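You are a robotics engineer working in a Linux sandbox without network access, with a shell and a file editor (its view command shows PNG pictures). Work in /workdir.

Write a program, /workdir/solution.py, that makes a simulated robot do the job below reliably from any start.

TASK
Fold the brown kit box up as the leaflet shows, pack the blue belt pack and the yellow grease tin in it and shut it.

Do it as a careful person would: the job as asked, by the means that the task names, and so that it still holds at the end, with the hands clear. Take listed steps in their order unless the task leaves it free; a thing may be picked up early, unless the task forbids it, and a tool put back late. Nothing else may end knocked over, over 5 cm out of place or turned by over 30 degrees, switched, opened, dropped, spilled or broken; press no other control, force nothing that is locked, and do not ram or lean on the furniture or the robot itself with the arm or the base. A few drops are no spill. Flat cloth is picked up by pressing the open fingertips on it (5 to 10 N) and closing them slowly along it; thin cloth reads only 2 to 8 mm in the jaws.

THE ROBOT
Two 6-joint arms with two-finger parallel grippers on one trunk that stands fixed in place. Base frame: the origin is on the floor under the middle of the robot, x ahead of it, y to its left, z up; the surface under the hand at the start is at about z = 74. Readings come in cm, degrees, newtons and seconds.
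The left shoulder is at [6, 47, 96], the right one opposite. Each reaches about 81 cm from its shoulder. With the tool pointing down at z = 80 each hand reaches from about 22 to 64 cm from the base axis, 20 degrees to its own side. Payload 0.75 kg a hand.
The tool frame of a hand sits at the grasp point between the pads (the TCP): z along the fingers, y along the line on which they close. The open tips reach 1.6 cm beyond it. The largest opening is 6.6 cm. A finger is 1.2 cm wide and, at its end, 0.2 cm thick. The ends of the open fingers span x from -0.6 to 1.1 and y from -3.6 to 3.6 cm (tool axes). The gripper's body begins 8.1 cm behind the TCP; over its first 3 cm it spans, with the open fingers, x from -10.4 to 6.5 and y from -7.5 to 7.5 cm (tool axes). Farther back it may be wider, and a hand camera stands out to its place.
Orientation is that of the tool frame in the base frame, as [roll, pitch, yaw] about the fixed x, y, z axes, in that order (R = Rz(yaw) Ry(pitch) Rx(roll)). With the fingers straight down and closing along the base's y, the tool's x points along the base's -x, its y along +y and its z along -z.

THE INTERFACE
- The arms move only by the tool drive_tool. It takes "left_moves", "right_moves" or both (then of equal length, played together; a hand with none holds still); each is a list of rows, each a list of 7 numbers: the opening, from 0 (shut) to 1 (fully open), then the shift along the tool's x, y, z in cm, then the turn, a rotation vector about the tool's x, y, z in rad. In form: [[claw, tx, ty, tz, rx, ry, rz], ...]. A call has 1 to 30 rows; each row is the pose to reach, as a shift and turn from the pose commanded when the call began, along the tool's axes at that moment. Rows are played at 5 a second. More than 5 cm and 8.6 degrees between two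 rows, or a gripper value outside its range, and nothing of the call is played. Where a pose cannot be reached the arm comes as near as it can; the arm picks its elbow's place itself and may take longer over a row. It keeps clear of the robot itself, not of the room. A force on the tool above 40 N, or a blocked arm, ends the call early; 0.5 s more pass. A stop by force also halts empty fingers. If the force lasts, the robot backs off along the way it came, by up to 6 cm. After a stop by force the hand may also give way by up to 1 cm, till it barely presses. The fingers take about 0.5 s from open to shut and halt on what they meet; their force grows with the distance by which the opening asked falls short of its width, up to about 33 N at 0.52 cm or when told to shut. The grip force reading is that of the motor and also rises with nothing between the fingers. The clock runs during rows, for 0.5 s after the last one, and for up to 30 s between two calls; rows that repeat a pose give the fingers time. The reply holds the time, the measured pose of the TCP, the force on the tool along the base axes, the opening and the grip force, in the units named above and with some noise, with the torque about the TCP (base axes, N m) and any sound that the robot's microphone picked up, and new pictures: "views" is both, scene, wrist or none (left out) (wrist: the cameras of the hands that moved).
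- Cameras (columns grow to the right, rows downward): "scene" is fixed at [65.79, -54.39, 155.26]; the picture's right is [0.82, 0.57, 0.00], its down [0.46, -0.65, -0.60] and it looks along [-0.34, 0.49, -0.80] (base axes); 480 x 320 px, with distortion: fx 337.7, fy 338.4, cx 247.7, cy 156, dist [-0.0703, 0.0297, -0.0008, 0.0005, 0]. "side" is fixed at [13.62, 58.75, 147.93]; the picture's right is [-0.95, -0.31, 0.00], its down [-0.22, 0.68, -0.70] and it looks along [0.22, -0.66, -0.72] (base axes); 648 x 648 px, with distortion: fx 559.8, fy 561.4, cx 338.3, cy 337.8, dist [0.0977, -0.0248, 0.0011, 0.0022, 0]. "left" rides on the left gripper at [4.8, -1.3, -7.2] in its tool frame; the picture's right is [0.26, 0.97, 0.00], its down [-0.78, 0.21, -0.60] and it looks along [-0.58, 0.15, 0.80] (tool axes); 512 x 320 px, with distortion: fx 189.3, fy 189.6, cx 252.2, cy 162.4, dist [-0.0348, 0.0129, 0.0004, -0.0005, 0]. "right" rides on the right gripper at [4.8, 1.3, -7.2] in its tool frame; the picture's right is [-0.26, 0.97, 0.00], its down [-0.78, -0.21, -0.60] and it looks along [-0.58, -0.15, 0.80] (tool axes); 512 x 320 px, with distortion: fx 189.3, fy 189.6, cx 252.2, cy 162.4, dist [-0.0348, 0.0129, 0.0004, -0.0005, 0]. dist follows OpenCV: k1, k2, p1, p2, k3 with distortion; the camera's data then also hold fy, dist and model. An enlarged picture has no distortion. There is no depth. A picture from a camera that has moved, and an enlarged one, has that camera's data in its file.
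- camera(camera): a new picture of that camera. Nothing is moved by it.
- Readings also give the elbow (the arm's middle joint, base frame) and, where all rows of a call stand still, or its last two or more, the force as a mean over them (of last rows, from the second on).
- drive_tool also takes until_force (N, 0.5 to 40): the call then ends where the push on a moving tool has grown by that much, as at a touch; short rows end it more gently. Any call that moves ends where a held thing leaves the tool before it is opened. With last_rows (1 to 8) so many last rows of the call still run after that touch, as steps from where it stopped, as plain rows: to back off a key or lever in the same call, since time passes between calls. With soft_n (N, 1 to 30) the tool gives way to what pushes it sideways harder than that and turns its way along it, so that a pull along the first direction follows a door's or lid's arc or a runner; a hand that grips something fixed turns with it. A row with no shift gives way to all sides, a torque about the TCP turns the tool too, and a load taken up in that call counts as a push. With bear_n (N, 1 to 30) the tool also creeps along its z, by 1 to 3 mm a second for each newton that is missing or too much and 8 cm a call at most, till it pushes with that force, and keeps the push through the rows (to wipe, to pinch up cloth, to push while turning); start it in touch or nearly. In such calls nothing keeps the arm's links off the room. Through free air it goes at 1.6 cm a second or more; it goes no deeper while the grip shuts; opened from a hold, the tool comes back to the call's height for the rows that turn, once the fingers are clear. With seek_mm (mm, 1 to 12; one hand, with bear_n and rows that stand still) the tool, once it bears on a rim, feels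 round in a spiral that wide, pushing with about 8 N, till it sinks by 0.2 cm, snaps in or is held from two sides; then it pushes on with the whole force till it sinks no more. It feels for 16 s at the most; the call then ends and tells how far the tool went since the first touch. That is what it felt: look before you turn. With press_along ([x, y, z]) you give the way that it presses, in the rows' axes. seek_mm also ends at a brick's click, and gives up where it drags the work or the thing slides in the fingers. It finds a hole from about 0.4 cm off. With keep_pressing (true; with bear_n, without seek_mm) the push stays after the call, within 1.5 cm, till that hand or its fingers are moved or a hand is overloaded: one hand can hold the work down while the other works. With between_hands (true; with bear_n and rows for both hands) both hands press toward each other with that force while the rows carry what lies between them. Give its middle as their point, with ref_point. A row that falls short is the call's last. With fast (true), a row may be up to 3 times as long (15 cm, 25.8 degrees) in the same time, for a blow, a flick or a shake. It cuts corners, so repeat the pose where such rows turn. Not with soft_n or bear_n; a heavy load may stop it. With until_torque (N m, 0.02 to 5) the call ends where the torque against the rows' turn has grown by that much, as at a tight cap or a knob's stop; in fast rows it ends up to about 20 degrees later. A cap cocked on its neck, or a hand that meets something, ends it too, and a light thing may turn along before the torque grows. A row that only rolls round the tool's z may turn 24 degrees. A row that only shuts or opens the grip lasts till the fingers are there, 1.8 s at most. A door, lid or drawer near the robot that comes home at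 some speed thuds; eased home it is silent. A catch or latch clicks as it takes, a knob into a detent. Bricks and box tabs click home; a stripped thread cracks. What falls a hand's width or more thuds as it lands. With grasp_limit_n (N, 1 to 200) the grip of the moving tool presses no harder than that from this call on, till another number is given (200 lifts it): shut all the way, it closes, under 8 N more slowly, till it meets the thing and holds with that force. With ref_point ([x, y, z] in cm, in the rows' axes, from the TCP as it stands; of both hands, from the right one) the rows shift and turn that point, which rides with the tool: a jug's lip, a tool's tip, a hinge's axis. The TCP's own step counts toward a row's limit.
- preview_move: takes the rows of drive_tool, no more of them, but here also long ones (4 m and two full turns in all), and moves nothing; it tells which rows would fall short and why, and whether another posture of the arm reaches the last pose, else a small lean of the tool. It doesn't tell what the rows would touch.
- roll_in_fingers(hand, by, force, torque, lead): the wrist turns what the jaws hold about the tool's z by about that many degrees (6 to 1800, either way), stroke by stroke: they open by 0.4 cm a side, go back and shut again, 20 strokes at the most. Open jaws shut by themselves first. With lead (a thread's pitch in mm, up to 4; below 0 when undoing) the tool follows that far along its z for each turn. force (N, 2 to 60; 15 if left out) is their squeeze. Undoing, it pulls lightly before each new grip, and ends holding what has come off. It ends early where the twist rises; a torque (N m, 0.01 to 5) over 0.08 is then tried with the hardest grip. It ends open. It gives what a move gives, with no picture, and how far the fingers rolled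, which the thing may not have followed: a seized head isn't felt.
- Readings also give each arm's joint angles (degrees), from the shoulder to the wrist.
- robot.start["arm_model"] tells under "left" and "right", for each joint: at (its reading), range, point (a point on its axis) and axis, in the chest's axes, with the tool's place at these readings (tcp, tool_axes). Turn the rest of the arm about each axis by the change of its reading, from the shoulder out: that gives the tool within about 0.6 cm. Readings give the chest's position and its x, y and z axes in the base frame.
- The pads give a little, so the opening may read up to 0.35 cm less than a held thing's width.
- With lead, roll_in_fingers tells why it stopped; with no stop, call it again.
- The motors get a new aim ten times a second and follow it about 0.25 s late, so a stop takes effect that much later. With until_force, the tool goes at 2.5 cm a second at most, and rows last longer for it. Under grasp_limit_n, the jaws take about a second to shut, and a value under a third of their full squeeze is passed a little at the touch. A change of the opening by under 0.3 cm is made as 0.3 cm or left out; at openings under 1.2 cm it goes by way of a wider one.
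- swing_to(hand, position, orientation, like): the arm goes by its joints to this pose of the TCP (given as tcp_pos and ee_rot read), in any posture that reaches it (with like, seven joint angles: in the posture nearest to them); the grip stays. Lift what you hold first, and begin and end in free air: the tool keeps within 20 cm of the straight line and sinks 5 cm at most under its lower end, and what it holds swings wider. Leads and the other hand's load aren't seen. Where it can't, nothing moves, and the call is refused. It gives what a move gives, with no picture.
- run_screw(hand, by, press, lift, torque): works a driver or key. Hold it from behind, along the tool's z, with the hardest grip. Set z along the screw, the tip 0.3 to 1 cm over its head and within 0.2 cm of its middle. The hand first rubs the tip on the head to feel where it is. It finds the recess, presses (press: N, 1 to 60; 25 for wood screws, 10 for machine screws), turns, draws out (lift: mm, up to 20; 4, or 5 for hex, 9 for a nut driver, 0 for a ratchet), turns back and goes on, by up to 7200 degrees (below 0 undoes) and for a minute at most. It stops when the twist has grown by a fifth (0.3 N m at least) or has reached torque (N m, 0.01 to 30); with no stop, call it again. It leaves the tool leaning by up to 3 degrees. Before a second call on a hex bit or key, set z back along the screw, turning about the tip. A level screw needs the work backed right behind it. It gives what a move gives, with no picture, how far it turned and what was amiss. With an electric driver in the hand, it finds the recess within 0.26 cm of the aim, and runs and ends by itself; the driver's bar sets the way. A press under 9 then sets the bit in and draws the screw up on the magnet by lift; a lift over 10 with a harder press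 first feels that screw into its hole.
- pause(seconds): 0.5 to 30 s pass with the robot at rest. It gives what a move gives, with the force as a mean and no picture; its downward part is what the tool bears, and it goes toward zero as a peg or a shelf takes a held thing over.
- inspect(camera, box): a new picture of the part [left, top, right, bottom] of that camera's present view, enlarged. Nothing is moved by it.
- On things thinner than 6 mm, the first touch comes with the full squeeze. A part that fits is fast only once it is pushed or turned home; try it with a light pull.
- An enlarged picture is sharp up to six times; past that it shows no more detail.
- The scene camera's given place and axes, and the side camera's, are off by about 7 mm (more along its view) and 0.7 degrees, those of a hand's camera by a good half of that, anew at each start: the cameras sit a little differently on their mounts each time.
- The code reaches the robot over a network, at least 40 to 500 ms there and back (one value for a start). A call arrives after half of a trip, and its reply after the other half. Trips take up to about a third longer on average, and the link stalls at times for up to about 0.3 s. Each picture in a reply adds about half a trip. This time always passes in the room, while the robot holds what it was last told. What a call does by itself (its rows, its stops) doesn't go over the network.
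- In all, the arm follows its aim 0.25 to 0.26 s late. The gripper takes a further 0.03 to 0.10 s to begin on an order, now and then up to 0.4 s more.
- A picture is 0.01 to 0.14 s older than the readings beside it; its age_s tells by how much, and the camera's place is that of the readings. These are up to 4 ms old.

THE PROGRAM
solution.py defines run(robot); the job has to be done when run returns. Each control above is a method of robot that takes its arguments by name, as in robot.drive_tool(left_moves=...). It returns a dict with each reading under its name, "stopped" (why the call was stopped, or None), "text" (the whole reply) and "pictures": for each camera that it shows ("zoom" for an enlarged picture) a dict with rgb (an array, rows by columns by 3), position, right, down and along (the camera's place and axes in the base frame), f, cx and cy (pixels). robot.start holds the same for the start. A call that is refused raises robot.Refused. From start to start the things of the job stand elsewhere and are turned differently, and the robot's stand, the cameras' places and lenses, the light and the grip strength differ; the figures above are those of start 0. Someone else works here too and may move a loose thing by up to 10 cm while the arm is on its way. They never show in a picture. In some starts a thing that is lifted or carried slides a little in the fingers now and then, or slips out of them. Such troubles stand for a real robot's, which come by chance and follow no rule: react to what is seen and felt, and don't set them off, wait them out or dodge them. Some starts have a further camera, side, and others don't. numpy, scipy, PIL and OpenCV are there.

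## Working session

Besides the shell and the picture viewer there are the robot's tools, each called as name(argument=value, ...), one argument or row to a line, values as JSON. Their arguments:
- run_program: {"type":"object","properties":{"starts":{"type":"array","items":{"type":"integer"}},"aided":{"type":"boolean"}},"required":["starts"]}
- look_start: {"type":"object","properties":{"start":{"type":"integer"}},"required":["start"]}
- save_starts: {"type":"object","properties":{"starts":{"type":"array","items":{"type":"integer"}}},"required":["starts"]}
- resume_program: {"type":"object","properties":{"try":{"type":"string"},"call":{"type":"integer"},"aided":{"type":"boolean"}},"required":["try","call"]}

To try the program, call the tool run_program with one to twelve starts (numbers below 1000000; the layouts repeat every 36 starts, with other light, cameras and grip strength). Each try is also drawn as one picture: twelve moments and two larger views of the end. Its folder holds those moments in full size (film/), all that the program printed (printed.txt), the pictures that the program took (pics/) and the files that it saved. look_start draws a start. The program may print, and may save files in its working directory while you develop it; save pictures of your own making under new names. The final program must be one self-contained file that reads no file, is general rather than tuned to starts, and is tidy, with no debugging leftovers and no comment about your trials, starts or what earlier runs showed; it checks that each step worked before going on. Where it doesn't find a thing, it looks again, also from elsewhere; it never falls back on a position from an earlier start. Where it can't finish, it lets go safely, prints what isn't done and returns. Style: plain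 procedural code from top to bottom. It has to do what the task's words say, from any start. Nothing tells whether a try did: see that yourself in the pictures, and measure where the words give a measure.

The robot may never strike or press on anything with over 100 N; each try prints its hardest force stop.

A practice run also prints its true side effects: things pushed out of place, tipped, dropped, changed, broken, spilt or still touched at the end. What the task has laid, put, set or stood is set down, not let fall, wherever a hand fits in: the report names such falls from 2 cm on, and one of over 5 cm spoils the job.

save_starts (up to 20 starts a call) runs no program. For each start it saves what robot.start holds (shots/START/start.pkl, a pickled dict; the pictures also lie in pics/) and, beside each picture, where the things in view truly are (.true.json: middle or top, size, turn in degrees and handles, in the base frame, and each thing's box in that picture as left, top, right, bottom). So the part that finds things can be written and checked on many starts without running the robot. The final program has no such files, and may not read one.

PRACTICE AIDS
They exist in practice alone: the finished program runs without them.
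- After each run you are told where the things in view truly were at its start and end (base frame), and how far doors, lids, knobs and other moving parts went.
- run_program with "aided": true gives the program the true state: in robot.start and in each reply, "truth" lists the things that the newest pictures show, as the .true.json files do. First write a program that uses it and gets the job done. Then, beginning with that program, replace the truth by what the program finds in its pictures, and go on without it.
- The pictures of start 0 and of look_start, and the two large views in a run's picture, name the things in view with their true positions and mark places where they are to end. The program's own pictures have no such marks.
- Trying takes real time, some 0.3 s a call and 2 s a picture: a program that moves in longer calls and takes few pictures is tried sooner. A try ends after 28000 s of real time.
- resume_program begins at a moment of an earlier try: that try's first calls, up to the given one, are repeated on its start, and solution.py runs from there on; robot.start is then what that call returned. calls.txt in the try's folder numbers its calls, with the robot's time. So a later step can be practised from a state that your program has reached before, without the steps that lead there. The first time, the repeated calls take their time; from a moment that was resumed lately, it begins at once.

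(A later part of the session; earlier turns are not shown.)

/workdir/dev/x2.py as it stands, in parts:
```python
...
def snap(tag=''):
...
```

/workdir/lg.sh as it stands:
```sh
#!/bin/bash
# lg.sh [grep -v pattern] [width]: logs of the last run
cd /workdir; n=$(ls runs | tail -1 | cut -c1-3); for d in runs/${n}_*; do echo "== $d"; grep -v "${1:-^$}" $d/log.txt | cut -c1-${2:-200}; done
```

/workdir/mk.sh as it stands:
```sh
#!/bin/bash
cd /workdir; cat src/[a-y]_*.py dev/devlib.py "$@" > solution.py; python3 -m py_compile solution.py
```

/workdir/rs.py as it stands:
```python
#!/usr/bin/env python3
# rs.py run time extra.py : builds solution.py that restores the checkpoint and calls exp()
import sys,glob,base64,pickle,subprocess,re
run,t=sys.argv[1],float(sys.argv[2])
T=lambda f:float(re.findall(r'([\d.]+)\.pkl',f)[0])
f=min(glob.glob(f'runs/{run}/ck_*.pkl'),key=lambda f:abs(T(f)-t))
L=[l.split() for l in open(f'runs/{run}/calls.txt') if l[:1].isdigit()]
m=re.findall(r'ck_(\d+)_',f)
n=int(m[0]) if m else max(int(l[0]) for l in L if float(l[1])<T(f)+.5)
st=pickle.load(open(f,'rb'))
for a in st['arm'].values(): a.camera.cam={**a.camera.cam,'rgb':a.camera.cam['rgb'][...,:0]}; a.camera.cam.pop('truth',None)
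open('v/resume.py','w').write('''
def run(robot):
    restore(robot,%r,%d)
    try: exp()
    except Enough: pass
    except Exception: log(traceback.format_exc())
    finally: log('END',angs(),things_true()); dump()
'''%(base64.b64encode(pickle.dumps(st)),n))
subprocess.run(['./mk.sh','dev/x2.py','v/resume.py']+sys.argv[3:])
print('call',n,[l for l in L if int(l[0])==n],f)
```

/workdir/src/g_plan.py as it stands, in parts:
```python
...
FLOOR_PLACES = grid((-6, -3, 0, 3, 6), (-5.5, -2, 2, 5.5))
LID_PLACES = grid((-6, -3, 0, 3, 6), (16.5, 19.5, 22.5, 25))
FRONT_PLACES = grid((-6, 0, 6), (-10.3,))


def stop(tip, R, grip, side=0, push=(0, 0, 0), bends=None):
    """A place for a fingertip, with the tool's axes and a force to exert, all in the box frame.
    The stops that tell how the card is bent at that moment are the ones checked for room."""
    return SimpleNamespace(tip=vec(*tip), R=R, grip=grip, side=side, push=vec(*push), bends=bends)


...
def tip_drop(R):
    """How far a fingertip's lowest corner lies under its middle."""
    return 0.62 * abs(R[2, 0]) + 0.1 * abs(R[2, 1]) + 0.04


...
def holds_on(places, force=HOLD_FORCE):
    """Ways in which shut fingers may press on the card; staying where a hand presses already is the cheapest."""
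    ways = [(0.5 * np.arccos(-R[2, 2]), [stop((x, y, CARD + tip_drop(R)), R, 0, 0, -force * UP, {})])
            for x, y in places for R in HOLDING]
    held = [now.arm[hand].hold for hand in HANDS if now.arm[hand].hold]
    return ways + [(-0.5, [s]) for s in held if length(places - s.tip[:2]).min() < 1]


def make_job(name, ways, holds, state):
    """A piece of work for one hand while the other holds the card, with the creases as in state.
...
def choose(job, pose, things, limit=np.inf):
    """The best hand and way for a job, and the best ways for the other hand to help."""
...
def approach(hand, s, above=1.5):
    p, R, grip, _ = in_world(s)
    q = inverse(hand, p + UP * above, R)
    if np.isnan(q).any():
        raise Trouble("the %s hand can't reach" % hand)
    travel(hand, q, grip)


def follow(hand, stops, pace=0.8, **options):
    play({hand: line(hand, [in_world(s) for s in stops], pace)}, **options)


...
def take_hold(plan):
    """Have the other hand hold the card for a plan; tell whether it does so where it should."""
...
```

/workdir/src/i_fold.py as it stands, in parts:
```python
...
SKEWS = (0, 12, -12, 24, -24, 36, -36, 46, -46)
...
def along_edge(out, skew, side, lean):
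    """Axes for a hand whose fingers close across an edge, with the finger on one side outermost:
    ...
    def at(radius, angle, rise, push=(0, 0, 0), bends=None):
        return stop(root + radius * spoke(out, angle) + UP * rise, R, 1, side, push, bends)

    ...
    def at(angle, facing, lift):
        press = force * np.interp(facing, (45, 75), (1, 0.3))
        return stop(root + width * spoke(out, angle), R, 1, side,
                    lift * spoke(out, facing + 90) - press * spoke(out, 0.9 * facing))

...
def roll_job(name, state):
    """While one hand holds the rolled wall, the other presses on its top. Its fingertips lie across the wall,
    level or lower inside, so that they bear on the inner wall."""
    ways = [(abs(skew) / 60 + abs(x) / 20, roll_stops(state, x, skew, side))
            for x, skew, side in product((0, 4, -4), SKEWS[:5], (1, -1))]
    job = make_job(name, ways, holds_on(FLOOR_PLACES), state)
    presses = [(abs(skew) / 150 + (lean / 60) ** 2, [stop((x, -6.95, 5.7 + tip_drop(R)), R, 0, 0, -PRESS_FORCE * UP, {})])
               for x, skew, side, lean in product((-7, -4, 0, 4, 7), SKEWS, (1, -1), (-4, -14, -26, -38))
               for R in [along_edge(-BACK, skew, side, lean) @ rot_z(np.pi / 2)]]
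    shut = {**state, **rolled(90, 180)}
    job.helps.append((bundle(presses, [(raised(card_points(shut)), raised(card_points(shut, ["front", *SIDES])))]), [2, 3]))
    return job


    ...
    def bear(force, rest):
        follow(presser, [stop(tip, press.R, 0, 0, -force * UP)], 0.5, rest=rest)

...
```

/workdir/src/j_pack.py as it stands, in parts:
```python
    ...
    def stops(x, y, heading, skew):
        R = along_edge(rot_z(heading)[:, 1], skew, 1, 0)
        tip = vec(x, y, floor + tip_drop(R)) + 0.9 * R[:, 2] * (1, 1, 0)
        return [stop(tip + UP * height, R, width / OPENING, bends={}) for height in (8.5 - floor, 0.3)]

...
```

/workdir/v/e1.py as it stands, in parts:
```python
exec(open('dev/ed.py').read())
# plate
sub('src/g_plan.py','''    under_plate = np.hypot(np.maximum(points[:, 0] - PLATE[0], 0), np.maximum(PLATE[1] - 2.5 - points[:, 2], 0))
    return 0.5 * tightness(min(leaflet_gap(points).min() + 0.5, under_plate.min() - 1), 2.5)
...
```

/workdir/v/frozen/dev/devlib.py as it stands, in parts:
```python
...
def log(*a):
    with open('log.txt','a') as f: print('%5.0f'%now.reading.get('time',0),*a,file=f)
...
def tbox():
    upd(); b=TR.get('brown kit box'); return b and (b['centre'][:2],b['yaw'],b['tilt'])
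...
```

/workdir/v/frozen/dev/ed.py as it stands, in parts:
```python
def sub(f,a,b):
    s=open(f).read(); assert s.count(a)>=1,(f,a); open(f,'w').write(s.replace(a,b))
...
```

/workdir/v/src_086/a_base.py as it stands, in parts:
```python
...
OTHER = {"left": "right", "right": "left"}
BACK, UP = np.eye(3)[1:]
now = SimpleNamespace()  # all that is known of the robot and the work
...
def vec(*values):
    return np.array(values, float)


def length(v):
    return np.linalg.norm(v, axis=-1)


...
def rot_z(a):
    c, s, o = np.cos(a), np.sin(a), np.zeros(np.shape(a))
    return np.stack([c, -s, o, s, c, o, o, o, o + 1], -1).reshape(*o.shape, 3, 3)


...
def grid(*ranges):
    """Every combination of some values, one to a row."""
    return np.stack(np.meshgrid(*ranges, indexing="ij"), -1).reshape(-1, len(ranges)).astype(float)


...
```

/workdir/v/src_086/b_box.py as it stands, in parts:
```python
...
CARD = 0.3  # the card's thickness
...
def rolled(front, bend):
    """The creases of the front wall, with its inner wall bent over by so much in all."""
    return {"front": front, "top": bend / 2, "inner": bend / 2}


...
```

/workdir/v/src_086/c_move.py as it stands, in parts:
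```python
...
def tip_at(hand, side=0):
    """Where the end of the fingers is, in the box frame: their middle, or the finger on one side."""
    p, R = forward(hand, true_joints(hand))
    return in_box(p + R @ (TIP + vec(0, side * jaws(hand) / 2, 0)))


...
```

```bash
cd /workdir && ./lg.sh '^$' 150 | cut -c6-
```

```text
ns/090_start37
 PLAN front r 0.9 (-7,-7) (0.2,-0.1) 0 hold (0,2) (0,-0.3)
 CASE 12 -4 0 right [-7.   -6.95  5.7 ] hold [0.   2.   0.47]
  y -7.6 F 32 z -0.19 -0.21 -0.23 -0.23 dy -0.09 -0.05 -0.05 -0.07 back -0.20 rise 1.65 
  y -7.2 F 32 z -0.19 -0.23 -0.26 -0.26 dy -0.05 0.03 0.04 0.02 back -0.23 rise 1.78 
  y -6.9 F 33 z -0.22 -0.25 -0.29 -0.30 dy -0.06 -0.03 -0.03 -0.04 back -0.22 rise 1.68 
  y -6.6 F 33 z -0.25 -0.31 -0.32 -0.33 dy -0.14 -0.05 -0.06 -0.11 back -0.27 rise 1.64 
  y -6.35 F 33 z -0.47 -0.51 -0.51 -0.52 dy -0.18 -0.15 -0.17 -0.17 back -0.48 rise 1.72 
 PLAN front r 0.3 (-7,-7) (0.6,-0.1) 0 hold (0,2) (0,-0.3)
 CASE 36 -4 0 right [-7.   -6.95  5.74] hold [0.   2.   0.47]
  y -7.6 F 33 z -0.14 -0.18 -0.19 -0.19 dy -0.08 -0.04 -0.08 -0.12 back -0.14 rise 1.62 
  y -7.2 F 33 z -0.17 -0.22 -0.23 -0.24 dy 0.07 0.16 0.17 0.17 back -0.21 rise 1.65 
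  y -6.9 F 33 z -0.17 -0.23 -0.24 -0.28 dy -0.01 0.05 0.08 0.11 back -0.20 rise 1.63 
  y -6.6 F 33 z -0.20 -0.24 -0.25 -0.27 dy 0.10 0.10 0.13 0.12 back -0.21 rise 1.75 
  y -6.35 F 33 z -0.21 -0.26 -0.27 -0.27 dy 0.09 0.12 0.13 0.13 back -0.23 rise 1.70 
 PLAN front r 0.2 (-7,-7) (0.4,-0.2) 0 hold (0,2) (0,-0.3)
 CASE 24 -14 0 right [-7.   -6.95  5.83] hold [0.   2.   0.47]
  y -7.6 F 33 z -0.18 -0.22 -0.21 -0.22 dy -0.08 -0.06 -0.09 -0.07 back -0.18 rise 1.58 
  y -7.2 F 33 z -0.20 -0.23 -0.26 -0.27 dy -0.07 -0.06 -0.05 -0.04 back -0.23 rise 1.61 
  y -6.9 F 33 z -0.25 -0.30 -0.32 -0.33 dy -0.15 -0.05 -0.05 -0.04 back -0.26 rise 1.69 
  y -6.6 F 33 z -0.34 -0.39 -0.40 -0.41 dy -0.05 0.03 0.03 0.03 back -0.38 rise 1.54 
  y -6.35 F 33 z -0.40 -0.45 -0.47 -0.47 dy -0.08 0.00 0.00 -0.00 back -0.44 rise 1.58 
 PLAN front r 0.7 (-7,-7) (0.4,-0.4) 0 hold (0,2) (-0.1,-0.5)
 CASE 24 -26 0 right [-7.   -6.95  5.95] hold [0.   2.   0.64]
  y -7.6 F 33 z -0.22 -0.28 -0.30 -0.30 dy -0.14 -0.04 -0.02 -0.02 back -0.24 rise 1.66 
  y -7.2 F 33 z -0.41 -0.45 -0.50 -0.51 dy -0.05 -0.05 -0.04 -0.03 back -0.46 rise 1.56 
  y -6.9 F 33 z -0.48 -0.61 -0.63 -0.63 dy -0.05 -0.08 -0.08 -0.07 back -0.60 rise 1.56 
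  y -6.6 F 33 z -0.56 -0.79 -0.81 -0.82 dy -0.01 -0.08 -0.09 -0.08 back -0.76 rise 1.51 
  y -6.35 F 20 z -0.59 -1.30 dy 0.05 -0.08 back -1.25 rise 1.52 
 PLAN front r 0.2 (-4,-7) (0.7,-0.2) 0 hold (0,2) (-0.1,-0.5)
 CASE 46 -14 0 right [-4.   -6.95  5.86] hold [0.   2.   0.64]
  y -7.6 F 33 z -0.18 -0.29 -0.30 -0.29 dy 0.06 0.03 0.04 0.04 back -0.27 rise 1.42 
  y -7.2 F 33 z -0.24 -0.35 -0.36 -0.37 dy 0.16 0.21 0.23 0.24 back -0.33 rise 0.69 STUCK
      open 0.68 [-0.06  0.31  1.09] pin [-0.69 -0.25  0.15]
      pull 0.69 [-0.29  0.43  2.42] pin [-0.98 -0.66  0.61]
      in 0.57 [0.34 1.44 1.14] pin [0.07 0.56 0.15]
      out 0.82 [-0.75 -1.75  1.63] pin [-1.45 -0.82  0.22]
  y -6.9 F 28 z -0.25 -0.36 -0.36 -0.36 dy -1.11 -1.07 -1.07 -1.06 back -0.35 rise 0.70 STUCK
      open 0.72 [ 0.47 -0.76  1.15] pin [0.16 0.61 0.12]
  y -6.6 F 21 z -0.32 -0.36 -0.36 -0.36 dy -1.20 -1.15 -1.16 -1.16 back -0.34 rise 0.83 STUCK
      open 0.73 [ 0.38 -0.8   1.17] pin [0.32 0.73 0.11]
  y -6.35 F 22 z -0.32 -0.36 -0.38 -0.38 dy -1.13 -1.10 -1.09 -1.08 back -0.36 rise 0.63 STUCK
      open 0.64 [ 0.27 -0.82  1.03] pin [0.53 0.87 0.07]
      pull 0.75 [ 0.21 -0.33  2.62] pin [0.46 0.65 0.47]
 PLAN front r 0.0 (-4,-7) (-0.4,0.2) 0 hold (0,2) (-0.1,-0.5)
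 CASE 24 10 0 right [-4.   -6.95  5.79] hold [0.   2.   0.64]
 Traceback (most recent call last):
e "solution.py", line 2286, in run
ry: exp()
    ~~~^^
e "solution.py", line 2307, in exp
pproach(h,s)
~~~~~~~^^^^^
e "solution.py", line 1259, in approach
ravel(hand, q, grip)
~~~~~^^^^^^^^^^^^^^^
e "solution.py", line 519, in travel
lay({hand: route(hand, q, grip)}, rest)
~~~^^^^^^^^^^^^^^^^^^^^^^^^^^^^^^^^^^^^
e "solution.py", line 2245, in play
ry: return _play(*a,**k)
           ~~~~~^^^^^^^^
e "solution.py", line 350, in play
aise Trouble("a hand was " + why)
path>.Trouble: a hand was stopped in row 4 (left hand): the force on the tool passed its limit at 40 N (the readings are from after the stop); th
 END LS=90 RS=90 LF=90 RF=90 LB=93 RB=77 FW=90 WT=90 IW=89 [([23.9, -25.6, 75.0], 13.0, 0), ([45.9, -40.2, 75.0], -78.0, 0)]
```

```bash
cd /workdir && cat > dev/y96.py <<'E'
def exp():
    now.box=vec(*tbox()[0],np.radians(tbox()[1])) if tbox() else now.box
    def rise(h,tip,R,g,r,extra=np.zeros(3)):
        follow(h,[stop(tip+r*UP+extra,R,g,0)],0.6,rest=2)
        return tip_at(h)[2]-tip[2]
    for where,z0 in (((-6,19),CARD),((-5,-7.1),5.6)):
        att=lambda skew,lean,sg,side: along_edge(-BACK,sg*skew,side,lean)@rot_z(np.pi/2)
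        opts=list(product((1,-1),(1,-1),(1,-1)))
        ways=[(0,[stop((where[0]*m,where[1],z0+tip_drop(R)),R,0,0,-30*UP,{'front':90})]) for m,sg,side in opts for R in [att(48,-10,sg,side)]]
        job=make_job('front',ways,holds_on(FLOOR_PLACES[FLOOR_PLACES[:,1]<3] if z0>1 else LID_PLACES),now.angles)
        plan=choose(job,now.box,now.things)
        if not plan.hand: log('no plan',where); continue
        h=plan.hand; m,sg,side=opts[plan.index]
        if not take_hold(plan): log('no hold'); continue
        log('CASE',h,plan.stops[0].tip,'hold',plan.helps[0][0].tip)
        approach(h,plan.stops[0]); k=0
        for skew in (36,40,43,46,50):
          for lean in (0,-14):
            for F in (18,25,33):
                R=att(skew,lean,sg,side); k+=1
                tip=vec(where[0]*m+0.15*(k%7-3),where[1],z0+tip_drop(R)); zs=[]
                follow(h,[stop(tip+1.2*UP,R,0)],0.5,rest=0)
                for f in (5,18,F):
                    if f>18: f=min(f,length(now.arm[h].push)+35-length(now.reading[h+'_force']))
                    follow(h,[stop(tip,R,0,0,-f*UP)],0.5,rest=2); zs.append(tip_at(h)-tip)
                tip=tip+zs[-1]
                r=rise(h,tip,R,0,1.6)
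                log(' ',skew,lean,'F %.0f'%f,'z',v2([z[2] for z in zs]),'rise %.2f'%r,'STUCK' if r<1.45 else '')
                if r<1.45:
                    for name,act in (('roll',lambda:rise(h,tip,att(skew-15,lean,sg,side),0,1.6)),('roll2',lambda:rise(h,tip,att(skew-30,lean,sg,side),0,1.6)),
                                 ('roll3',lambda:rise(h,tip,att(skew-45,lean,sg,side),0,1.6)),('open',lambda:rise(h,tip,att(skew-45,lean,sg,side),0.4,1.6))):
                        r=act(); log('    ',name,'%.2f'%r,tip_at(h)-tip,'pin',tip_at(OTHER[h])-plan.helps[0][0].tip)
                        if r>1.45: break
                    else:
                        snap(); return
        follow(h,[stop(tip+4*UP,R,0)])
v2=lambda v:' '.join('%.2f'%x for x in v)
E
./rs.py 083_start37 794 dev/y96.py
```

```text
call 303 [['303', '794.6', 's', 'camera']] runs/083_start37/ck_303_794.pkl
```

resume_program(
  try="083_start37",
  call=303,
)

```text
start 37: the program ran to its end; ended at 1110 s after 170 calls; force stops 0; side effects: kit box is still touched; picture: runs/091_start37/film.png
truly, at the start (base frame, cm): brown kit box middle [39.8, 12.0, 74.1], turned 7.0 degrees; blue belt pack middle [23.9, -25.6, 75.0], turned 13.0 degrees; brown kit box inside top [39.8, 12.2, 74.3], turned 7.0 degrees; yellow grease tin middle [43.2, -13.0, 75.0], turned -49.0 degrees; brown kit box back wall middle [38.6, 22.3, 74.1], turned to -0.0 degrees (shut 90.0, open 0.0); brown kit box inner wall middle [41.6, -4.2, 74.1], turned to -0.0 degrees (shut 90.0, open 0.0); brown kit box left side middle [28.0, 10.6, 74.1], turned to -0.0 degrees (shut 90.0, open 0.0); brown kit box left back ear middle [26.9, 20.8, 74.1], turned to 0.0 degrees (shut 90.0, open 0.0); brown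 kit box wall top middle [41.3, -1.2, 74.1], turned to -0.0 degrees (shut 90.0, open 0.0); brown kit box right side middle [51.5, 13.4, 74.1], turned to -0.0 degrees (shut 90.0, open 0.0); brown kit box right back ear middle [50.3, 23.5, 74.1], turned to 0.0 degrees (shut 90.0, open 0.0); brown kit box front wall middle [41.0, 1.7, 74.1], turned to -0.0 degrees (shut 90.0, open 0.0); brown kit box lid middle [37.5, 32.0, 74.1], turned to 0.0 degrees (shut 90.0, open 0.0); brown kit box left front ear middle [29.2, 0.5, 74.1], turned to -0.0 degrees (shut 90.0, open 0.0); brown kit box left lid wing middle [26.8, 31.1, 74.1], turned to 0.0 degrees (shut 90.0, open 0.0); brown kit box right lid wing middle [48.1, 33.5, 74.1], turned to 0.0 degrees (shut 90.0, open 0.0)
truly, at the end (base frame, cm): brown kit box middle [40.3, -1.6, 74.1], turned 5.0 degrees; blue belt pack middle [23.9, -25.6, 75.0], turned 13.0 degrees; brown kit box inside top [40.3, -1.4, 74.3], turned 5.0 degrees; yellow grease tin middle [45.9, -40.2, 75.0], turned -78.0 degrees; brown kit box inner wall middle [40.9, -8.5, 76.8], turned to 90.0 degrees (shut 90.0, open 0.0); brown kit box left back ear middle [33.5, 5.0, 76.8], turned to 93.2 degrees (shut 90.0, open 0.0); brown kit box right back ear middle [46.0, 6.2, 76.8], turned to 89.9 degrees (shut 90.0, open 0.0); brown kit box back wall middle [39.5, 8.7, 74.1], turned to 0.1 degrees (shut 90.0, open 0.0); brown kit box front wall middle [40.9, -9.2, 76.8], turned to 89.5 degrees (shut 90.0, open 0.0); brown kit box left side middle [31.2, -2.3, 76.8], turned to 89.2 degrees (shut 90.0, open 0.0); brown kit box right side middle [49.5, -0.8, 76.8], turned to 89.2 degrees (shut 90.0, open 0.0); brown kit box wall top middle [40.9, -8.9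, 79.5], turned to 89.2 degrees (shut 90.0, open 0.0); brown kit box right front ear middle [47.1, -8.4, 76.8], turned to 89.6 degrees (shut 90.0, open 0.0); brown kit box lid middle [38.7, 18.5, 74.1], turned to -0.1 degrees (shut 90.0, open 0.0); brown kit box left lid wing middle [28.0, 17.9, 74.2], turned to 0.9 degrees (shut 90.0, open 0.0); brown kit box right lid wing middle [49.4, 19.7, 74.2], turned to 0.3 degrees (shut 90.0, open 0.0)
truly, parts that move: brown kit box back wall turns from 90 (shut) to 0 (open) degrees: -0 at the start, -0.7 to 0.1 on the way, 0.1 at the end; brown kit box inner wall turns from 90 (shut) to 0 (open) degrees: -0 at the start, -0 to 90 on the way, 90 at the end; brown kit box left side turns from 90 (shut) to 0 (open) degrees: -0 at the start, -0 to 89.4 on the way, 89.2 at the end; brown kit box left back ear turns from 90 (shut) to 0 (open) degrees: 0 at the start, 0 to 93.4 on the way, 93.2 at the end; brown kit box wall top turns from 90 (shut) to 0 (open) degrees: -0 at the start, -0 to 90 on the way, 89.2 at the end; brown kit box right side turns from 90 (shut) to 0 (open) degrees: -0 at the start, -0 to 89.4 on the way, 89.2 at the end; brown kit box right back ear turns from 90 (shut) to 0 (open) degrees: 0 at the start, 0 to 90.1 on the way, 89.9 at the end; brown kit box front wall turns from 90 (shut) to 0 (open) degrees: -0 at the start, -0 to 89.5 on the way, 89.5 at the end
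```

```bash
cd /workdir && ./lg.sh '^$' 150 | cut -c6-
```

```text
ns/091_start37
 PLAN front l 3.4 (-6,19) (-0.7,-0.1) 0 hold (-6,16.5) (0.5,0.5)
 CASE left [-6.   19.    0.52] hold [-6.   16.5   0.77]
   36 0 F 18 z 0.05 0.01 0.00 rise 1.62 
   36 0 F 25 z 0.04 0.01 0.01 rise 1.50 
   36 0 F 30 z 0.06 0.02 -0.01 rise 1.56 
   36 -14 F 18 z 0.08 0.04 0.04 rise 1.51 
   36 -14 F 25 z 0.05 0.01 0.01 rise 1.56 
   36 -14 F 33 z 0.05 0.02 -0.01 rise 1.60 
   40 0 F 18 z 0.07 0.02 0.02 rise 1.59 
   40 0 F 25 z 0.07 0.03 -0.00 rise 1.53 
   40 0 F 30 z 0.07 0.03 0.00 rise 1.65 
   40 -14 F 18 z 0.07 0.02 0.02 rise 1.66 
   40 -14 F 25 z 0.08 0.04 0.02 rise 1.66 
   40 -14 F 30 z 0.07 0.03 0.00 rise 1.61 
   43 0 F 18 z 0.05 0.00 0.00 rise 1.58 
   43 0 F 25 z 0.08 0.04 0.02 rise 1.69 
   43 0 F 29 z 0.05 0.01 -0.01 rise 1.51 
   43 -14 F 18 z 0.08 0.02 0.02 rise 1.62 
   43 -14 F 25 z 0.08 0.04 0.00 rise 1.72 
   43 -14 F 32 z 0.07 0.02 -0.01 rise 1.64 
   46 0 F 18 z 0.06 0.03 0.03 rise 1.66 
   46 0 F 25 z 0.07 0.02 -0.05 rise 0.20 STUCK
      roll 1.61 [-0.05  0.17  1.61] pin [-0.42  0.67 -0.12]
   46 0 F 31 z 0.07 0.03 -0.04 rise 0.29 STUCK
      roll 1.66 [0.05 0.12 1.66] pin [-0.69  0.84 -0.09]
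   46 -14 F 18 z 0.09 -0.02 -0.02 rise 1.65 
   46 -14 F 25 z 0.08 -0.03 -0.04 rise 1.62 
   46 -14 F 33 z 0.06 -0.02 -0.05 rise 1.65 
   50 0 F 18 z 0.09 0.04 0.04 rise 1.57 
   50 0 F 25 z 0.08 0.05 0.02 rise 1.70 
   50 0 F 31 z 0.08 0.05 0.01 rise 1.63 
   50 -14 F 18 z 0.15 0.11 0.11 rise 1.78 
   50 -14 F 22 z 0.16 0.10 0.06 rise 1.68 
   50 -14 F 27 z 0.15 0.09 0.04 rise 1.63 
 PLAN front r 1.1 (-5,-7.1) (0.7,-0.1) 0 hold (0,2) (0,-0.3)
 HOLD FAILED
 no hold
 END  []
```

```bash
cd /workdir && diff v/src_086/i_fold.py src/i_fold.py; cat dev/sim.py; cat dev/pl.py
```

```text
65c65
< def prise_once(hand, name, stops, top):
---
> def prise_once(hand, name, stops, top, force):
70c70
<         press = PRISE_FORCE * np.interp(facing, (45, 75), (1, 0.3))
---
>         press = force * np.interp(facing, (45, 75), (1, 0.3))
80c80
<         counter = 0.75 * PRISE_FORCE * out * np.cos(np.radians(angle))
---
>         counter = 0.75 * force * out * np.cos(np.radians(angle))
100c100,101
<     return lifted or any(prise_once(plan.hand, plan.job.name, plan.stops, top) > 0.65 * top for _ in range(3))
---
>     return lifted or any(prise_once(plan.hand, plan.job.name, plan.stops, top, PRISE_FORCE + more) > 0.65 * top
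>                          for more in (1, 4, 5))
227c228,229
<                     at(-6.3, 0.8, 2.2), at(-6.3, 7, 2.2, bends=rolled(90, 180))]
---
>                     at(-5.7, 0.8, 3.3), at(-5.7, CARD, 3.3, push=(0, -15)), at(-5.7, 0.8, 3.3),
>                     at(-5.7, 7, 3.3, bends=rolled(90, 180))]
246c248,249
<     hold it loosely, till the tabs click home. The press stays on till the first hand has left."""
---
>     hold it loosely, till the tabs click home. As that fingertip may stick in a seam, the first hand then holds
>     the box down while it is drawn out."""
263,264c266,268
<             follow(hand, stops[1:], rest=0)
<         follow(presser, [stop(tip + UP * rise, press.R, 0) for rise in (0.3, 2)], rest=0)
---
>             bear(10, 0)
>             follow(hand, stops[1:3])
>         follow(presser, [stop(tip + rise * (UP - press.R[:, 2]), press.R, 0) for rise in (0.15, 1.6)], 0.6)
266c270
<             return
---
>             return follow(hand, stops[3:], rest=0)
import sys,os
os.environ['OMP_NUM_THREADS']='1'; os.environ['OPENBLAS_NUM_THREADS']='1'
exec(open('dev/pl.py').read())
cv2.setNumThreads(1)
OUT=[]; rng=np.random.default_rng(0)
def look_at_box(name=None): pass
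def look_at_thing(t): pass
def let_go(h): now.arm[h].hold=None
def retire(h): let_go(h); now.arm[h].q=rest_joints(h)
def take_hold(plan):
    now.arm[plan.hand].hold=None; now.arm[OTHER[plan.hand]].hold=plan.helps[0][0]; return True
def approach(*a): pass
def follow(*a,**k): pass
def play(*a,**k): pass
def line(*a,**k): pass
def jaws(h): return 1
def touch_down(*a): return True
_drag,_tow=drag,tow
def drag(goal):
    d=goal-now.box
    if not _drag(goal): OUT.append('nodrag'); return False
    now.box=goal-d*rng.uniform(0,.15,3)+rng.normal(0,1,3)*(.3,.3,.015); OUT.append('D'+f(now.box)); return True
def tow(goal):
    if not _tow(goal): OUT.extend(['notow']*any(now.angles[n] for n in SIDES)); return False
    now.box=goal+rng.normal(0,1,3)*(.3,.3,.02); OUT.append('T'+f(now.box)); return True
def carry(plan):
    thing=plan.job.thing; x,y,yaw=plan.job.work.poses[plan.index]; thing.pose=vec(*world(x,y,0)[:2],yaw+now.box[2])
    OUT.append('%s%s%s:%.1f'%('IN' if abs(x)+abs(y)<5 else 'ASIDE'+f(thing.pose),thing.name[0],plan.hand[0].upper(),plan.cost)); return True
COSTS=[]
def fake_op(plan):
    n=plan.job.name; k=kind(n); OUT.append('%s%s:%.1f'%(sh(n),plan.hand[0].upper(),plan.cost)); COSTS.append(plan.cost)
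    if k=='side': now.angles.update({n:rng.uniform(88,96),**ears_of(n,-40)})
    if k=='ear': now.angles[n]=90
    if k=='top': now.angles.update(rolled(rng.uniform(30,42),rng.uniform(42,62)))
    if k=='front': now.angles.update(rolled(90,180)); now.locked=[n]
    if k=='wing': now.angles[n]=92
    if k=='flap': now.angles[n]=73
    if k=='lid': now.shut=True
    now.box=now.box+rng.normal(0,1,3)*(.2,.2,.01)
WORK={k:(a,b if k in SIZES else fake_op,c) for k,(a,b,c) in WORK.items()}
class Stop(Exception): pass
def print(*a):
    OUT.append('!!'+str(a[-1])); raise Stop()
def sim(s,seed=0):
    global rng
    rng=np.random.default_rng(seed*100+s); OUT.clear(); COSTS.clear(); setup(s); now.shut=False
    for h in HANDS: now.arm[h].load=0; retire(h)
    t0=time.process_time(); ok=True; OUT.append(f(now.box))
    try:
        for st in STEPS()[1:]: st[1](*st[2:])
    except Stop: ok=False
    except Trouble as e: ok=False; OUT.append('!!'+str(e))
    sys.stdout.write('%2d %s max%.1f %3.0fs %s\n'%(s,'ok  ' if ok else 'FAIL',max(COSTS+[0]),time.process_time()-t0,' '.join(OUT))); sys.stdout.flush()
src=open('src/l_run.py').read(); a=src.index('    steps = ['); b=src.index('    try:',a)
exec('def STEPS():\n'+src[a:b]+'    return steps\n')
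if __name__=='__main__':
    for s in sys.argv[2:]: sim(int(s),int(sys.argv[1]))
exec(open('dev/vis.py').read())
L=pickle.load(open('v/layouts.pkl','rb'))
f=lambda p:'(%.0f,%.0f,%.0f)'%(p[0],p[1],np.degrees(p[2]))
sh=lambda n:n if isinstance(n,str) else n[0][0]+''.join('+-'[k<0] for k in n[1:])
def setup(s):
    fake(s); l=L[s]; now.box=vec(*l['box']); now.packed=[]; now.failed=[]; now.locked=[]
    x,y,yaw=l['leaflet']; now.leaflet=SimpleNamespace(foot=vec(x,y,TABLE),axes=rot_z(yaw)@turn((np.radians(63),0,0)),doubt=.6)
    now.things=[SimpleNamespace(name=n,size=SIZES[n],pose=vec(*p)) for n,p in zip(SIZES,l['things'])]
    diag=abs(np.degrees(yaw)+90)>30
    now.table=SimpleNamespace(inward=rot_z(np.radians(45*diag))[:,:2],corner=vec({9:11,11:12,18:8,27:20}[s],{9:-76,11:-65,18:-66,27:-68}[s]) if diag else vec(max(18,x-45),-50))
def state_for(stage):
    st=dict.fromkeys(PANELS,0.0)
    if stage>=1: st.update({n:88 for n in SIDES}); st.update({n:-38 for n in EARS})
    if stage>=2: st.update({n:84 for n in EARS})
    if stage>=3: st.update(rolled(38,42))
    if stage>=4: st.update(rolled(90,180))
    if stage>=5: st.update({n:90 for n in WINGS}); st['flap']=75
    return st
```

```bash
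cd /workdir && cat > v/e2.py <<'E'
exec(open('dev/ed.py').read())
f='src/i_fold.py'
sub(f,"""                    at(-5.7, 0.8, 3.3), at(-5.7, CARD, 3.3, push=(0, -15)), at(-5.7, 0.8, 3.3),
                    at(-5.7, 7, 3.3, bends=rolled(90, 180))]""","""                    at(-6.3, 0.8, 2.2), at(-6.3, 7, 2.2, bends=rolled(90, 180))]""")
sub(f,"""hold it loosely, till the tabs click home. As that fingertip may stick in a seam, the first hand then holds
    the box down while it is drawn out.\"\"\"""","""hold it loosely, till the tabs click home. The press stays on till the first hand has left.\"\"\"""")
sub(f,"""            bear(10, 0)
            follow(hand, stops[1:3])
""","""            bear(15, 0)
            follow(hand, stops[1:], rest=0)
""")
sub(f,"            return follow(hand, stops[3:], rest=0)\n","            return\n")
sub(f,"product((-7, -4, 0, 4, 7), SKEWS, (1, -1), (-4, -14, -26, -38))","product((-7, -4, 0, 4, 7), SKEWS[:7], (1, -1), (-4, -14, -26, -38))")
sub(f,"""    level or lower inside, so that they bear on the inner wall.\"\"\"""","""    level or lower inside, so that they bear on the inner wall; with more skew they would dig into the card.\"\"\"""")
f='src/g_plan.py'
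sub(f,"FRONT_PLACES = grid((-6, 0, 6), (-10.3,))\n","")
E
python3 v/e2.py && ./mk.sh dev/x2.py && cp -r src v/src_092 && (nohup nice -n 19 python3 dev/sim.py 1 $(seq 0 35) > v/sim1.txt 2>&1 &)
```

```text
(no output)
```

run_program(
  starts=[40,41,43,45],
  aided=true,
)

```text
start 40: the program ran to its end; ended at 1288 s after 469 calls; force stops 1, the hardest at 40 N; side effects: none; picture: runs/092_start40/film.png
truly, at the start (base frame, cm): brown kit box middle [36.3, 4.1, 74.1], turned -33.0 degrees; blue belt pack middle [29.4, -39.8, 75.0], turned -84.0 degrees; brown kit box inside top [36.4, 4.2, 74.3], turned -33.0 degrees; yellow grease tin middle [50.6, -37.4, 75.0], turned -98.0 degrees; brown kit box front wall middle [30.7, -4.6, 74.1], turned to -0.0 degrees (shut 90.0, open 0.0); brown kit box wall top middle [29.1, -7.1, 74.1], turned to -0.0 degrees (shut 90.0, open 0.0); brown kit box right side middle [46.2, -2.3, 74.1], turned to -0.0 degrees (shut 90.0, open 0.0); brown kit box left side middle [26.3, 10.5, 74.1], turned to -0.0 degrees (shut 90.0, open 0.0); brown kit box back wall middle [41.8, 12.8, 74.1], turned to -0.0 degrees (shut 90.0, open 0.0); brown kit box inner wall middle [27.5, -9.6, 74.1], turned to -0.0 degrees (shut 90.0, open 0.0); brown kit box right front ear middle [40.7, -10.9, 74.1], turned to -0.0 degrees (shut 90.0, open 0.0); brown kit box left front ear middle [20.8, 1.8, 74.1], turned to -0.0 degrees (shut 90.0, open 0.0); brown kit box right back ear middle [51.8, 6.4, 74.1], turned to 0.0 degrees (shut 90.0, open 0.0); brown kit box left back ear middle [31.9, 19.1, 74.1], turned to 0.0 degrees (shut 90.0, open 0.0); brown kit box lid middle [47.1, 21.1, 74.1], turned to 0.0 degrees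 (shut 90.0, open 0.0); brown kit box right lid wing middle [56.3, 15.6, 74.1], turned to 0.0 degrees (shut 90.0, open 0.0)
truly, at the end (base frame, cm): brown kit box middle [46.8, -14.5, 74.1], turned -178.0 degrees; brown kit box inside top [46.8, -14.7, 74.3], turned -178.0 degrees; yellow grease tin middle [43.1, -15.2, 75.3], turned 69.0 degrees; brown kit box right back ear middle [40.8, -22.0, 76.8], turned to 89.5 degrees (shut 90.0, open 0.0); brown kit box back wall middle [47.0, -22.3, 76.8], turned to 87.7 degrees (shut 90.0, open 0.0); brown kit box right lid wing middle [38.3, -15.2, 77.3], turned to 93.9 degrees (shut 90.0, open 0.0); brown kit box right side middle [37.7, -14.8, 76.8], turned to 90.2 degrees (shut 90.0, open 0.0); brown kit box lid middle [46.8, -15.2, 79.3], turned to 93.6 degrees (shut 90.0, open 0.0); brown kit box left back ear middle [53.2, -21.7, 76.8], turned to 89.5 degrees (shut 90.0, open 0.0); brown kit box right front ear middle [40.4, -7.4, 76.8], turned to 89.6 degrees (shut 90.0, open 0.0); brown kit box wall top middle [46.6, -7.2, 79.5], turned to 87.3 degrees (shut 90.0, open 0.0); brown kit box lid flap middle [46.6, -8.0, 76.9], turned to 86.1 degrees (shut 90.0, open 0.0); brown kit box left lid wing middle [55.5, -14.7, 77.2], turned to 89.4 degrees (shut 90.0, open 0.0); brown kit box inner wall middle [46.6, -7.5, 76.9], turned to 91.9 degrees (shut 90.0, open 0.0); brown kit box front wall middle [46.6, -6.8, 76.8], turned to 89.5 degrees (shut 90.0, open 0.0); brown kit box left side middle [56.0, -14.2, 76.8], turned to 89.8 degrees (shut 90.0, open 0.0)
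truly, parts that move: brown kit box front wall turns from 90 (shut) to 0 (open) degrees: -0 at the start, -0.1 to 90.5 on the way, 89.5 at the end; brown kit box wall top turns from 90 (shut) to 0 (open) degrees: -0 at the start, -0.1 to 97.5 on the way, 87.3 at the end; brown kit box right side turns from 90 (shut) to 0 (open) degrees: -0 at the start, -0 to 160.8 on the way, 90.2 at the end; brown kit box left side turns from 90 (shut) to 0 (open) degrees: -0 at the start, -0 to 161.5 on the way, 89.8 at the end; brown kit box back wall turns from 90 (shut) to 0 (open) degrees: -0 at the start, -1.4 to 90.5 on the way, 87.7 at the end; brown kit box inner wall turns from 90 (shut) to 0 (open) degrees: -0 at the start, -0.1 to 109.9 on the way, 91.9 at the end; brown kit box right front ear turns from 90 (shut) to 0 (open) degrees: -0 at the start, -77.1 to 172 on the way, 89.6 at the end; brown kit box left front ear turns from 90 (shut) to 0 (open) degrees: -0 at the start, -78.9 to 172 on the way, 89.6 at the end
Trying again, since a hand was stopped in row 29 (right hand): the force on the tool passed its limit at 40 N (the readings are from after the stop); the commanded pose is now the measured one
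The box is folded, packed and shut.

start 41: the program ran to its end; ended at 1348 s after 572 calls; force stops 1, the hardest at 42 N; side effects: none; picture: runs/092_start41/film.png
truly, at the start (base frame, cm): brown kit box middle [32.2, -1.6, 74.1], turned -26.0 degrees; blue belt pack middle [29.7, -28.6, 75.0], turned 138.0 degrees; brown kit box inside top [32.3, -1.5, 74.3], turned -26.0 degrees; yellow grease tin middle [43.1, -32.1, 75.0], turned 33.0 degrees; brown kit box left side middle [21.7, 3.6, 74.1], turned to 0.0 degrees (shut 90.0, open 0.0); brown kit box front wall middle [27.7, -10.9, 74.1], turned to -0.0 degrees (shut 90.0, open 0.0); brown kit box back wall middle [36.8, 7.6, 74.1], turned to -0.0 degrees (shut 90.0, open 0.0); brown kit box left front ear middle [17.1, -5.6, 74.1], turned to -0.0 degrees (shut 90.0, open 0.0); brown kit box wall top middle [26.4, -13.6, 74.1], turned to -0.0 degrees (shut 90.0, open 0.0); brown kit box left back ear middle [26.2, 12.8, 74.1], turned to 0.0 degrees (shut 90.0, open 0.0); brown kit box right side middle [42.8, -6.9, 74.1], turned to 0.0 degrees (shut 90.0, open 0.0); brown kit box inner wall middle [25.1, -16.2, 74.1], turned to -0.0 degrees (shut 90.0, open 0.0); brown kit box right front ear middle [38.3, -16.0, 74.1], turned to -0.0 degrees (shut 90.0, open 0.0); brown kit box right back ear middle [47.4, 2.3, 74.1], turned to 0.0 degrees (shut 90.0, open 0.0); brown kit box lid middle [41.2, 16.4, 74.1], turned to 0.0 degrees (shut 90.0, open 0.0); brown kit box left lid wing middle [31.7, 21.5, 74.1], turned to 0.0 degrees (shut 90.0, open 0.0)
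truly, at the end (base frame, cm): brown kit box middle [39.3, -14.3, 74.2], turned -9.0 degrees; blue belt pack middle [28.9, -29.2, 76.4], turned 137.0 degrees; brown kit box inside top [39.3, -14.1, 74.3], turned -9.0 degrees; yellow grease tin middle [43.1, -32.1, 75.0], turned 33.0 degrees; brown kit box wall top middle [38.1, -21.5, 79.5], turned to 89.4 degrees (shut 90.0, open 0.0); brown kit box left front ear middle [32.0, -20.6, 76.8], turned to 89.6 degrees (shut 90.0, open 0.0); brown kit box front wall middle [38.1, -21.9, 76.8], turned to 89.5 degrees (shut 90.0, open 0.0); brown kit box inner wall middle [38.2, -21.1, 76.8], turned to 89.8 degrees (shut 90.0, open 0.0); brown kit box right front ear middle [44.3, -22.5, 76.8], turned to 89.6 degrees (shut 90.0, open 0.0); brown kit box left side middle [30.2, -12.9, 76.8], turned to 90.1 degrees (shut 90.0, open 0.0); brown kit box lid flap middle [43.6, 13.5, 76.2], turned to 67.6 degrees (shut 90.0, open 0.0); brown kit box right side middle [48.3, -15.7, 76.8], turned to 90.3 degrees (shut 90.0, open 0.0); brown kit box left lid wing middle [33.8, 7.3, 76.2], turned to 89.6 degrees (shut 90.0, open 0.0); brown kit box left back ear middle [34.3, -6.1, 76.8], turned to 90.8 degrees (shut 90.0, open 0.0); brown kit box right back ear middle [46.5, -8.0, 76.8], turned to 89.6 degrees (shut 90.0, open 0.0)
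truly, parts that move: brown kit box left side turns from 90 (shut) to 0 (open) degrees: 0 at the start, 0 to 154.9 on the way, 90.1 at the end; brown kit box front wall turns from 90 (shut) to 0 (open) degrees: -0 at the start, -0.2 to 90.6 on the way, 89.5 at the end; brown kit box back wall turns from 90 (shut) to 0 (open) degrees: -0 at the start, -0.9 to 0.4 on the way, -0 at the end; brown kit box left front ear turns from 90 (shut) to 0 (open) degrees: -0 at the start, -58.8 to 172 on the way, 89.6 at the end; brown kit box wall top turns from 90 (shut) to 0 (open) degrees: -0 at the start, -0.2 to 98 on the way, 89.4 at the end; brown kit box left back ear turns from 90 (shut) to 0 (open) degrees: 0 at the start, -49.6 to 172 on the way, 90.8 at the end; brown kit box right side turns from 90 (shut) to 0 (open) degrees: 0 at the start, 0 to 160.2 on the way, 90.3 at the end; brown kit box inner wall turns from 90 (shut) to 0 (open) degrees: -0 at the start, -0 to 109.4 on the way, 89.8 at the end
Trying again, since a hand was stopped in row 30 (left hand): the force on the tool passed its limit at 42 N (the readings are from after the stop); the commanded pose is now the measured one
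Trying again, since the belt pack can't be found
Trying again, since the belt pack can't be found
Trying again, since the belt pack can't be found
Trying again, since the belt pack can't be found

start 43: the program ran to its end; ended at 1160 s after 430 calls; force stops 0; side effects: none; picture: runs/092_start43/film.png
truly, at the start (base frame, cm): brown kit box middle [35.5, 13.8, 74.1], turned -154.0 degrees; blue belt pack middle [31.5, -36.7, 75.0], turned -64.0 degrees; brown kit box inside top [35.6, 13.7, 74.3], turned -154.0 degrees; yellow grease tin middle [40.2, -25.7, 75.0], turned -74.0 degrees; brown kit box right back ear middle [29.3, -0.5, 74.1], turned to 0.0 degrees (shut 90.0, open 0.0); brown kit box lid flap middle [48.3, -12.7, 74.1], turned to 0.0 degrees (shut 90.0, open 0.0); brown kit box right side middle [24.8, 8.7, 74.1], turned to -0.0 degrees (shut 90.0, open 0.0); brown kit box back wall middle [40.0, 4.5, 74.1], turned to -0.0 degrees (shut 90.0, open 0.0); brown kit box right lid wing middle [34.7, -9.3, 74.1], turned to 0.0 degrees (shut 90.0, open 0.0); brown kit box lid middle [44.2, -4.3, 74.1], turned to 0.0 degrees (shut 90.0, open 0.0); brown kit box right front ear middle [20.4, 17.9, 74.1], turned to -0.0 degrees (shut 90.0, open 0.0); brown kit box front wall middle [31.0, 23.1, 74.1], turned to -0.0 degrees (shut 90.0, open 0.0); brown kit box left back ear middle [50.6, 9.7, 74.1], turned to 0.0 degrees (shut 90.0, open 0.0); calculator middle [75.1, -31.5, 75.0], turned -81.0 degrees; brown kit box wall top middle [29.7, 25.8, 74.1], turned to -0.0 degrees (shut 90.0, open 0.0); brown kit box left side middle [46.1, 18.9, 74.1], turned to -0.0 degrees (shut 90.0, open 0.0)
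truly, at the end (base frame, cm): brown kit box middle [38.0, -3.6, 74.1], turned -162.0 degrees; blue belt pack middle [34.7, -5.1, 75.3], turned 108.0 degrees; brown kit box inside top [38.1, -3.8, 74.3], turned -162.0 degrees; yellow grease tin middle [41.2, -2.9, 75.3], turned 26.0 degrees; brown kit box right back ear middle [34.4, -12.5, 76.8], turned to 89.5 degrees (shut 90.0, open 0.0); brown kit box back wall middle [40.5, -11.0, 76.8], turned to 87.6 degrees (shut 90.0, open 0.0); brown kit box right lid wing middle [29.9, -6.7, 77.5], turned to 89.0 degrees (shut 90.0, open 0.0); brown kit box right side middle [29.3, -6.5, 76.8], turned to 89.4 degrees (shut 90.0, open 0.0); brown kit box lid middle [38.3, -4.3, 79.5], turned to 92.1 degrees (shut 90.0, open 0.0); brown kit box left back ear middle [46.3, -8.6, 76.8], turned to 89.5 degrees (shut 90.0, open 0.0); brown kit box wall top middle [35.7, 3.4, 79.5], turned to 78.5 degrees (shut 90.0, open 0.0); brown kit box left front ear middle [41.7, 5.3, 76.8], turned to 89.6 degrees (shut 90.0, open 0.0); brown kit box front wall middle [35.6, 3.7, 76.8], turned to 89.6 degrees (shut 90.0, open 0.0); brown kit box inner wall middle [35.9, 3.0, 77.0], turned to 100.6 degrees (shut 90.0, open 0.0); brown kit box lid flap middle [36.0, 2.6, 77.3], turned to 87.6 degrees (shut 90.0, open 0.0); brown kit box right front ear middle [29.8, 1.4, 76.8], turned to 89.6 degrees (shut 90.0, open 0.0)
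truly, parts that move: brown kit box right back ear turns from 90 (shut) to 0 (open) degrees: 0 at the start, -78.8 to 172 on the way, 89.5 at the end; brown kit box lid flap turns from 90 (shut) to 0 (open) degrees: 0 at the start, 0 to 136.3 on the way, 87.6 at the end; brown kit box right side turns from 90 (shut) to 0 (open) degrees: -0 at the start, -0 to 161.2 on the way, 89.4 at the end; brown kit box back wall turns from 90 (shut) to 0 (open) degrees: -0 at the start, -0.9 to 90.5 on the way, 87.6 at the end; brown kit box right lid wing turns from 90 (shut) to 0 (open) degrees: 0 at the start, 0 to 172 on the way, 89 at the end; brown kit box lid turns from 90 (shut) to 0 (open) degrees: 0 at the start, -0.2 to 92.2 on the way, 92.1 at the end; brown kit box right front ear turns from 90 (shut) to 0 (open) degrees: -0 at the start, -78.9 to 172 on the way, 89.6 at the end; brown kit box front wall turns from 90 (shut) to 0 (open) degrees: -0 at the start, -0.1 to 90.5 on the way, 89.6 at the end
The box is folded, packed and shut.

start 45: the program ran to its end; ended at 1161 s after 454 calls; force stops 0; side effects: none; picture: runs/092_start45/film.png
truly, at the start (base frame, cm): brown kit box middle [35.9, 12.3, 74.1], turned 47.0 degrees; blue belt pack middle [51.9, -17.9, 75.0], turned 48.0 degrees; brown kit box inside top [35.8, 12.5, 74.3], turned 47.0 degrees; yellow grease tin middle [59.2, -9.0, 75.0], turned 153.0 degrees; brown kit box left front ear middle [35.4, -3.3, 74.1], turned to -0.0 degrees (shut 90.0, open 0.0); brown kit box back wall middle [28.4, 19.4, 74.1], turned to -0.0 degrees (shut 90.0, open 0.0); brown kit box left side middle [27.9, 3.7, 74.1], turned to -0.0 degrees (shut 90.0, open 0.0); brown kit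 box inner wall middle [47.9, 1.3, 74.1], turned to -0.0 degrees (shut 90.0, open 0.0); brown kit box left back ear middle [20.4, 10.7, 74.1], turned to 0.0 degrees (shut 90.0, open 0.0); brown kit box right side middle [44.0, 21.0, 74.1], turned to -0.0 degrees (shut 90.0, open 0.0); brown kit box front wall middle [43.5, 5.3, 74.1], turned to -0.0 degrees (shut 90.0, open 0.0); brown kit box wall top middle [45.7, 3.3, 74.1], turned to -0.0 degrees (shut 90.0, open 0.0); brown kit box right back ear middle [36.5, 28.0, 74.1], turned to 0.0 degrees (shut 90.0, open 0.0); brown kit box lid middle [21.2, 26.0, 74.1], turned to 0.0 degrees (shut 90.0, open 0.0); brown kit box right front ear middle [51.5, 14.0, 74.1], turned to -0.0 degrees (shut 90.0, open 0.0); brown kit box left lid wing middle [13.7, 18.4, 74.1], turned to 0.0 degrees (shut 90.0, open 0.0)
truly, at the end (base frame, cm): brown kit box middle [35.0, 10.1, 74.2], turned 11.0 degrees; blue belt pack middle [51.9, -17.9, 75.0], turned 48.0 degrees; brown kit box inside top [35.0, 10.2, 74.3], turned 11.0 degrees; yellow grease tin middle [59.2, -9.0, 75.0], turned 153.0 degrees; brown kit box wall top middle [36.5, 2.8, 79.4], turned to 95.0 degrees (shut 90.0, open 0.0); brown kit box front wall middle [36.5, 2.5, 76.8], turned to 89.5 degrees (shut 90.0, open 0.0); brown kit box inner wall middle [36.4, 3.2, 76.8], turned to 85.4 degrees (shut 90.0, open 0.0); brown kit box left front ear middle [30.4, 1.6, 76.8], turned to 89.6 degrees (shut 90.0, open 0.0); brown kit box right front ear middle [42.6, 4.1, 76.8], turned to 89.6 degrees (shut 90.0, open 0.0); brown kit box right side middle [44.0, 11.8, 76.8], turned to 89.9 degrees (shut 90.0, open 0.0); brown kit box left side middle [26.0, 8.3, 76.8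], turned to 89.8 degrees (shut 90.0, open 0.0); brown kit box right back ear middle [39.7, 18.4, 76.8], turned to 90.3 degrees (shut 90.0, open 0.0); brown kit box left back ear middle [27.5, 16.0, 76.8], turned to 90.5 degrees (shut 90.0, open 0.0); brown kit box back wall middle [33.0, 20.2, 74.2], turned to -0.0 degrees (shut 90.0, open 0.0); brown kit box right lid wing middle [41.5, 32.2, 74.2], turned to 0.3 degrees (shut 90.0, open 0.0); brown kit box lid middle [31.1, 29.8, 74.1], turned to 0.0 degrees (shut 90.0, open 0.0)
truly, parts that move: brown kit box left front ear turns from 90 (shut) to 0 (open) degrees: -0 at the start, -78.8 to 172 on the way, 89.6 at the end; brown kit box back wall turns from 90 (shut) to 0 (open) degrees: -0 at the start, -1.2 to 0.3 on the way, -0 at the end; brown kit box left side turns from 90 (shut) to 0 (open) degrees: -0 at the start, -0 to 161.4 on the way, 89.8 at the end; brown kit box inner wall turns from 90 (shut) to 0 (open) degrees: -0 at the start, -0 to 107.3 on the way, 85.4 at the end; brown kit box left back ear turns from 90 (shut) to 0 (open) degrees: 0 at the start, -78.8 to 172 on the way, 90.5 at the end; brown kit box right side turns from 90 (shut) to 0 (open) degrees: -0 at the start, -0 to 161.9 on the way, 89.9 at the end; brown kit box front wall turns from 90 (shut) to 0 (open) degrees: -0 at the start, -0.1 to 90.5 on the way, 89.5 at the end; brown kit box wall top turns from 90 (shut) to 0 (open) degrees: -0 at the start, -0 to 97.7 on the way, 95 at the end
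Trying again, since a hand was out of reach, approached as far as the arm can: row 1 (row 1: the arm would meet the robot's body; short by 1.0 cm and 1.0 degrees)
Trying again, since a hand was out of reach, approached as far as the arm can: row 2 (row 2: the arm would meet the robot's body; short by 0.8 cm and 1.0 degrees)
```

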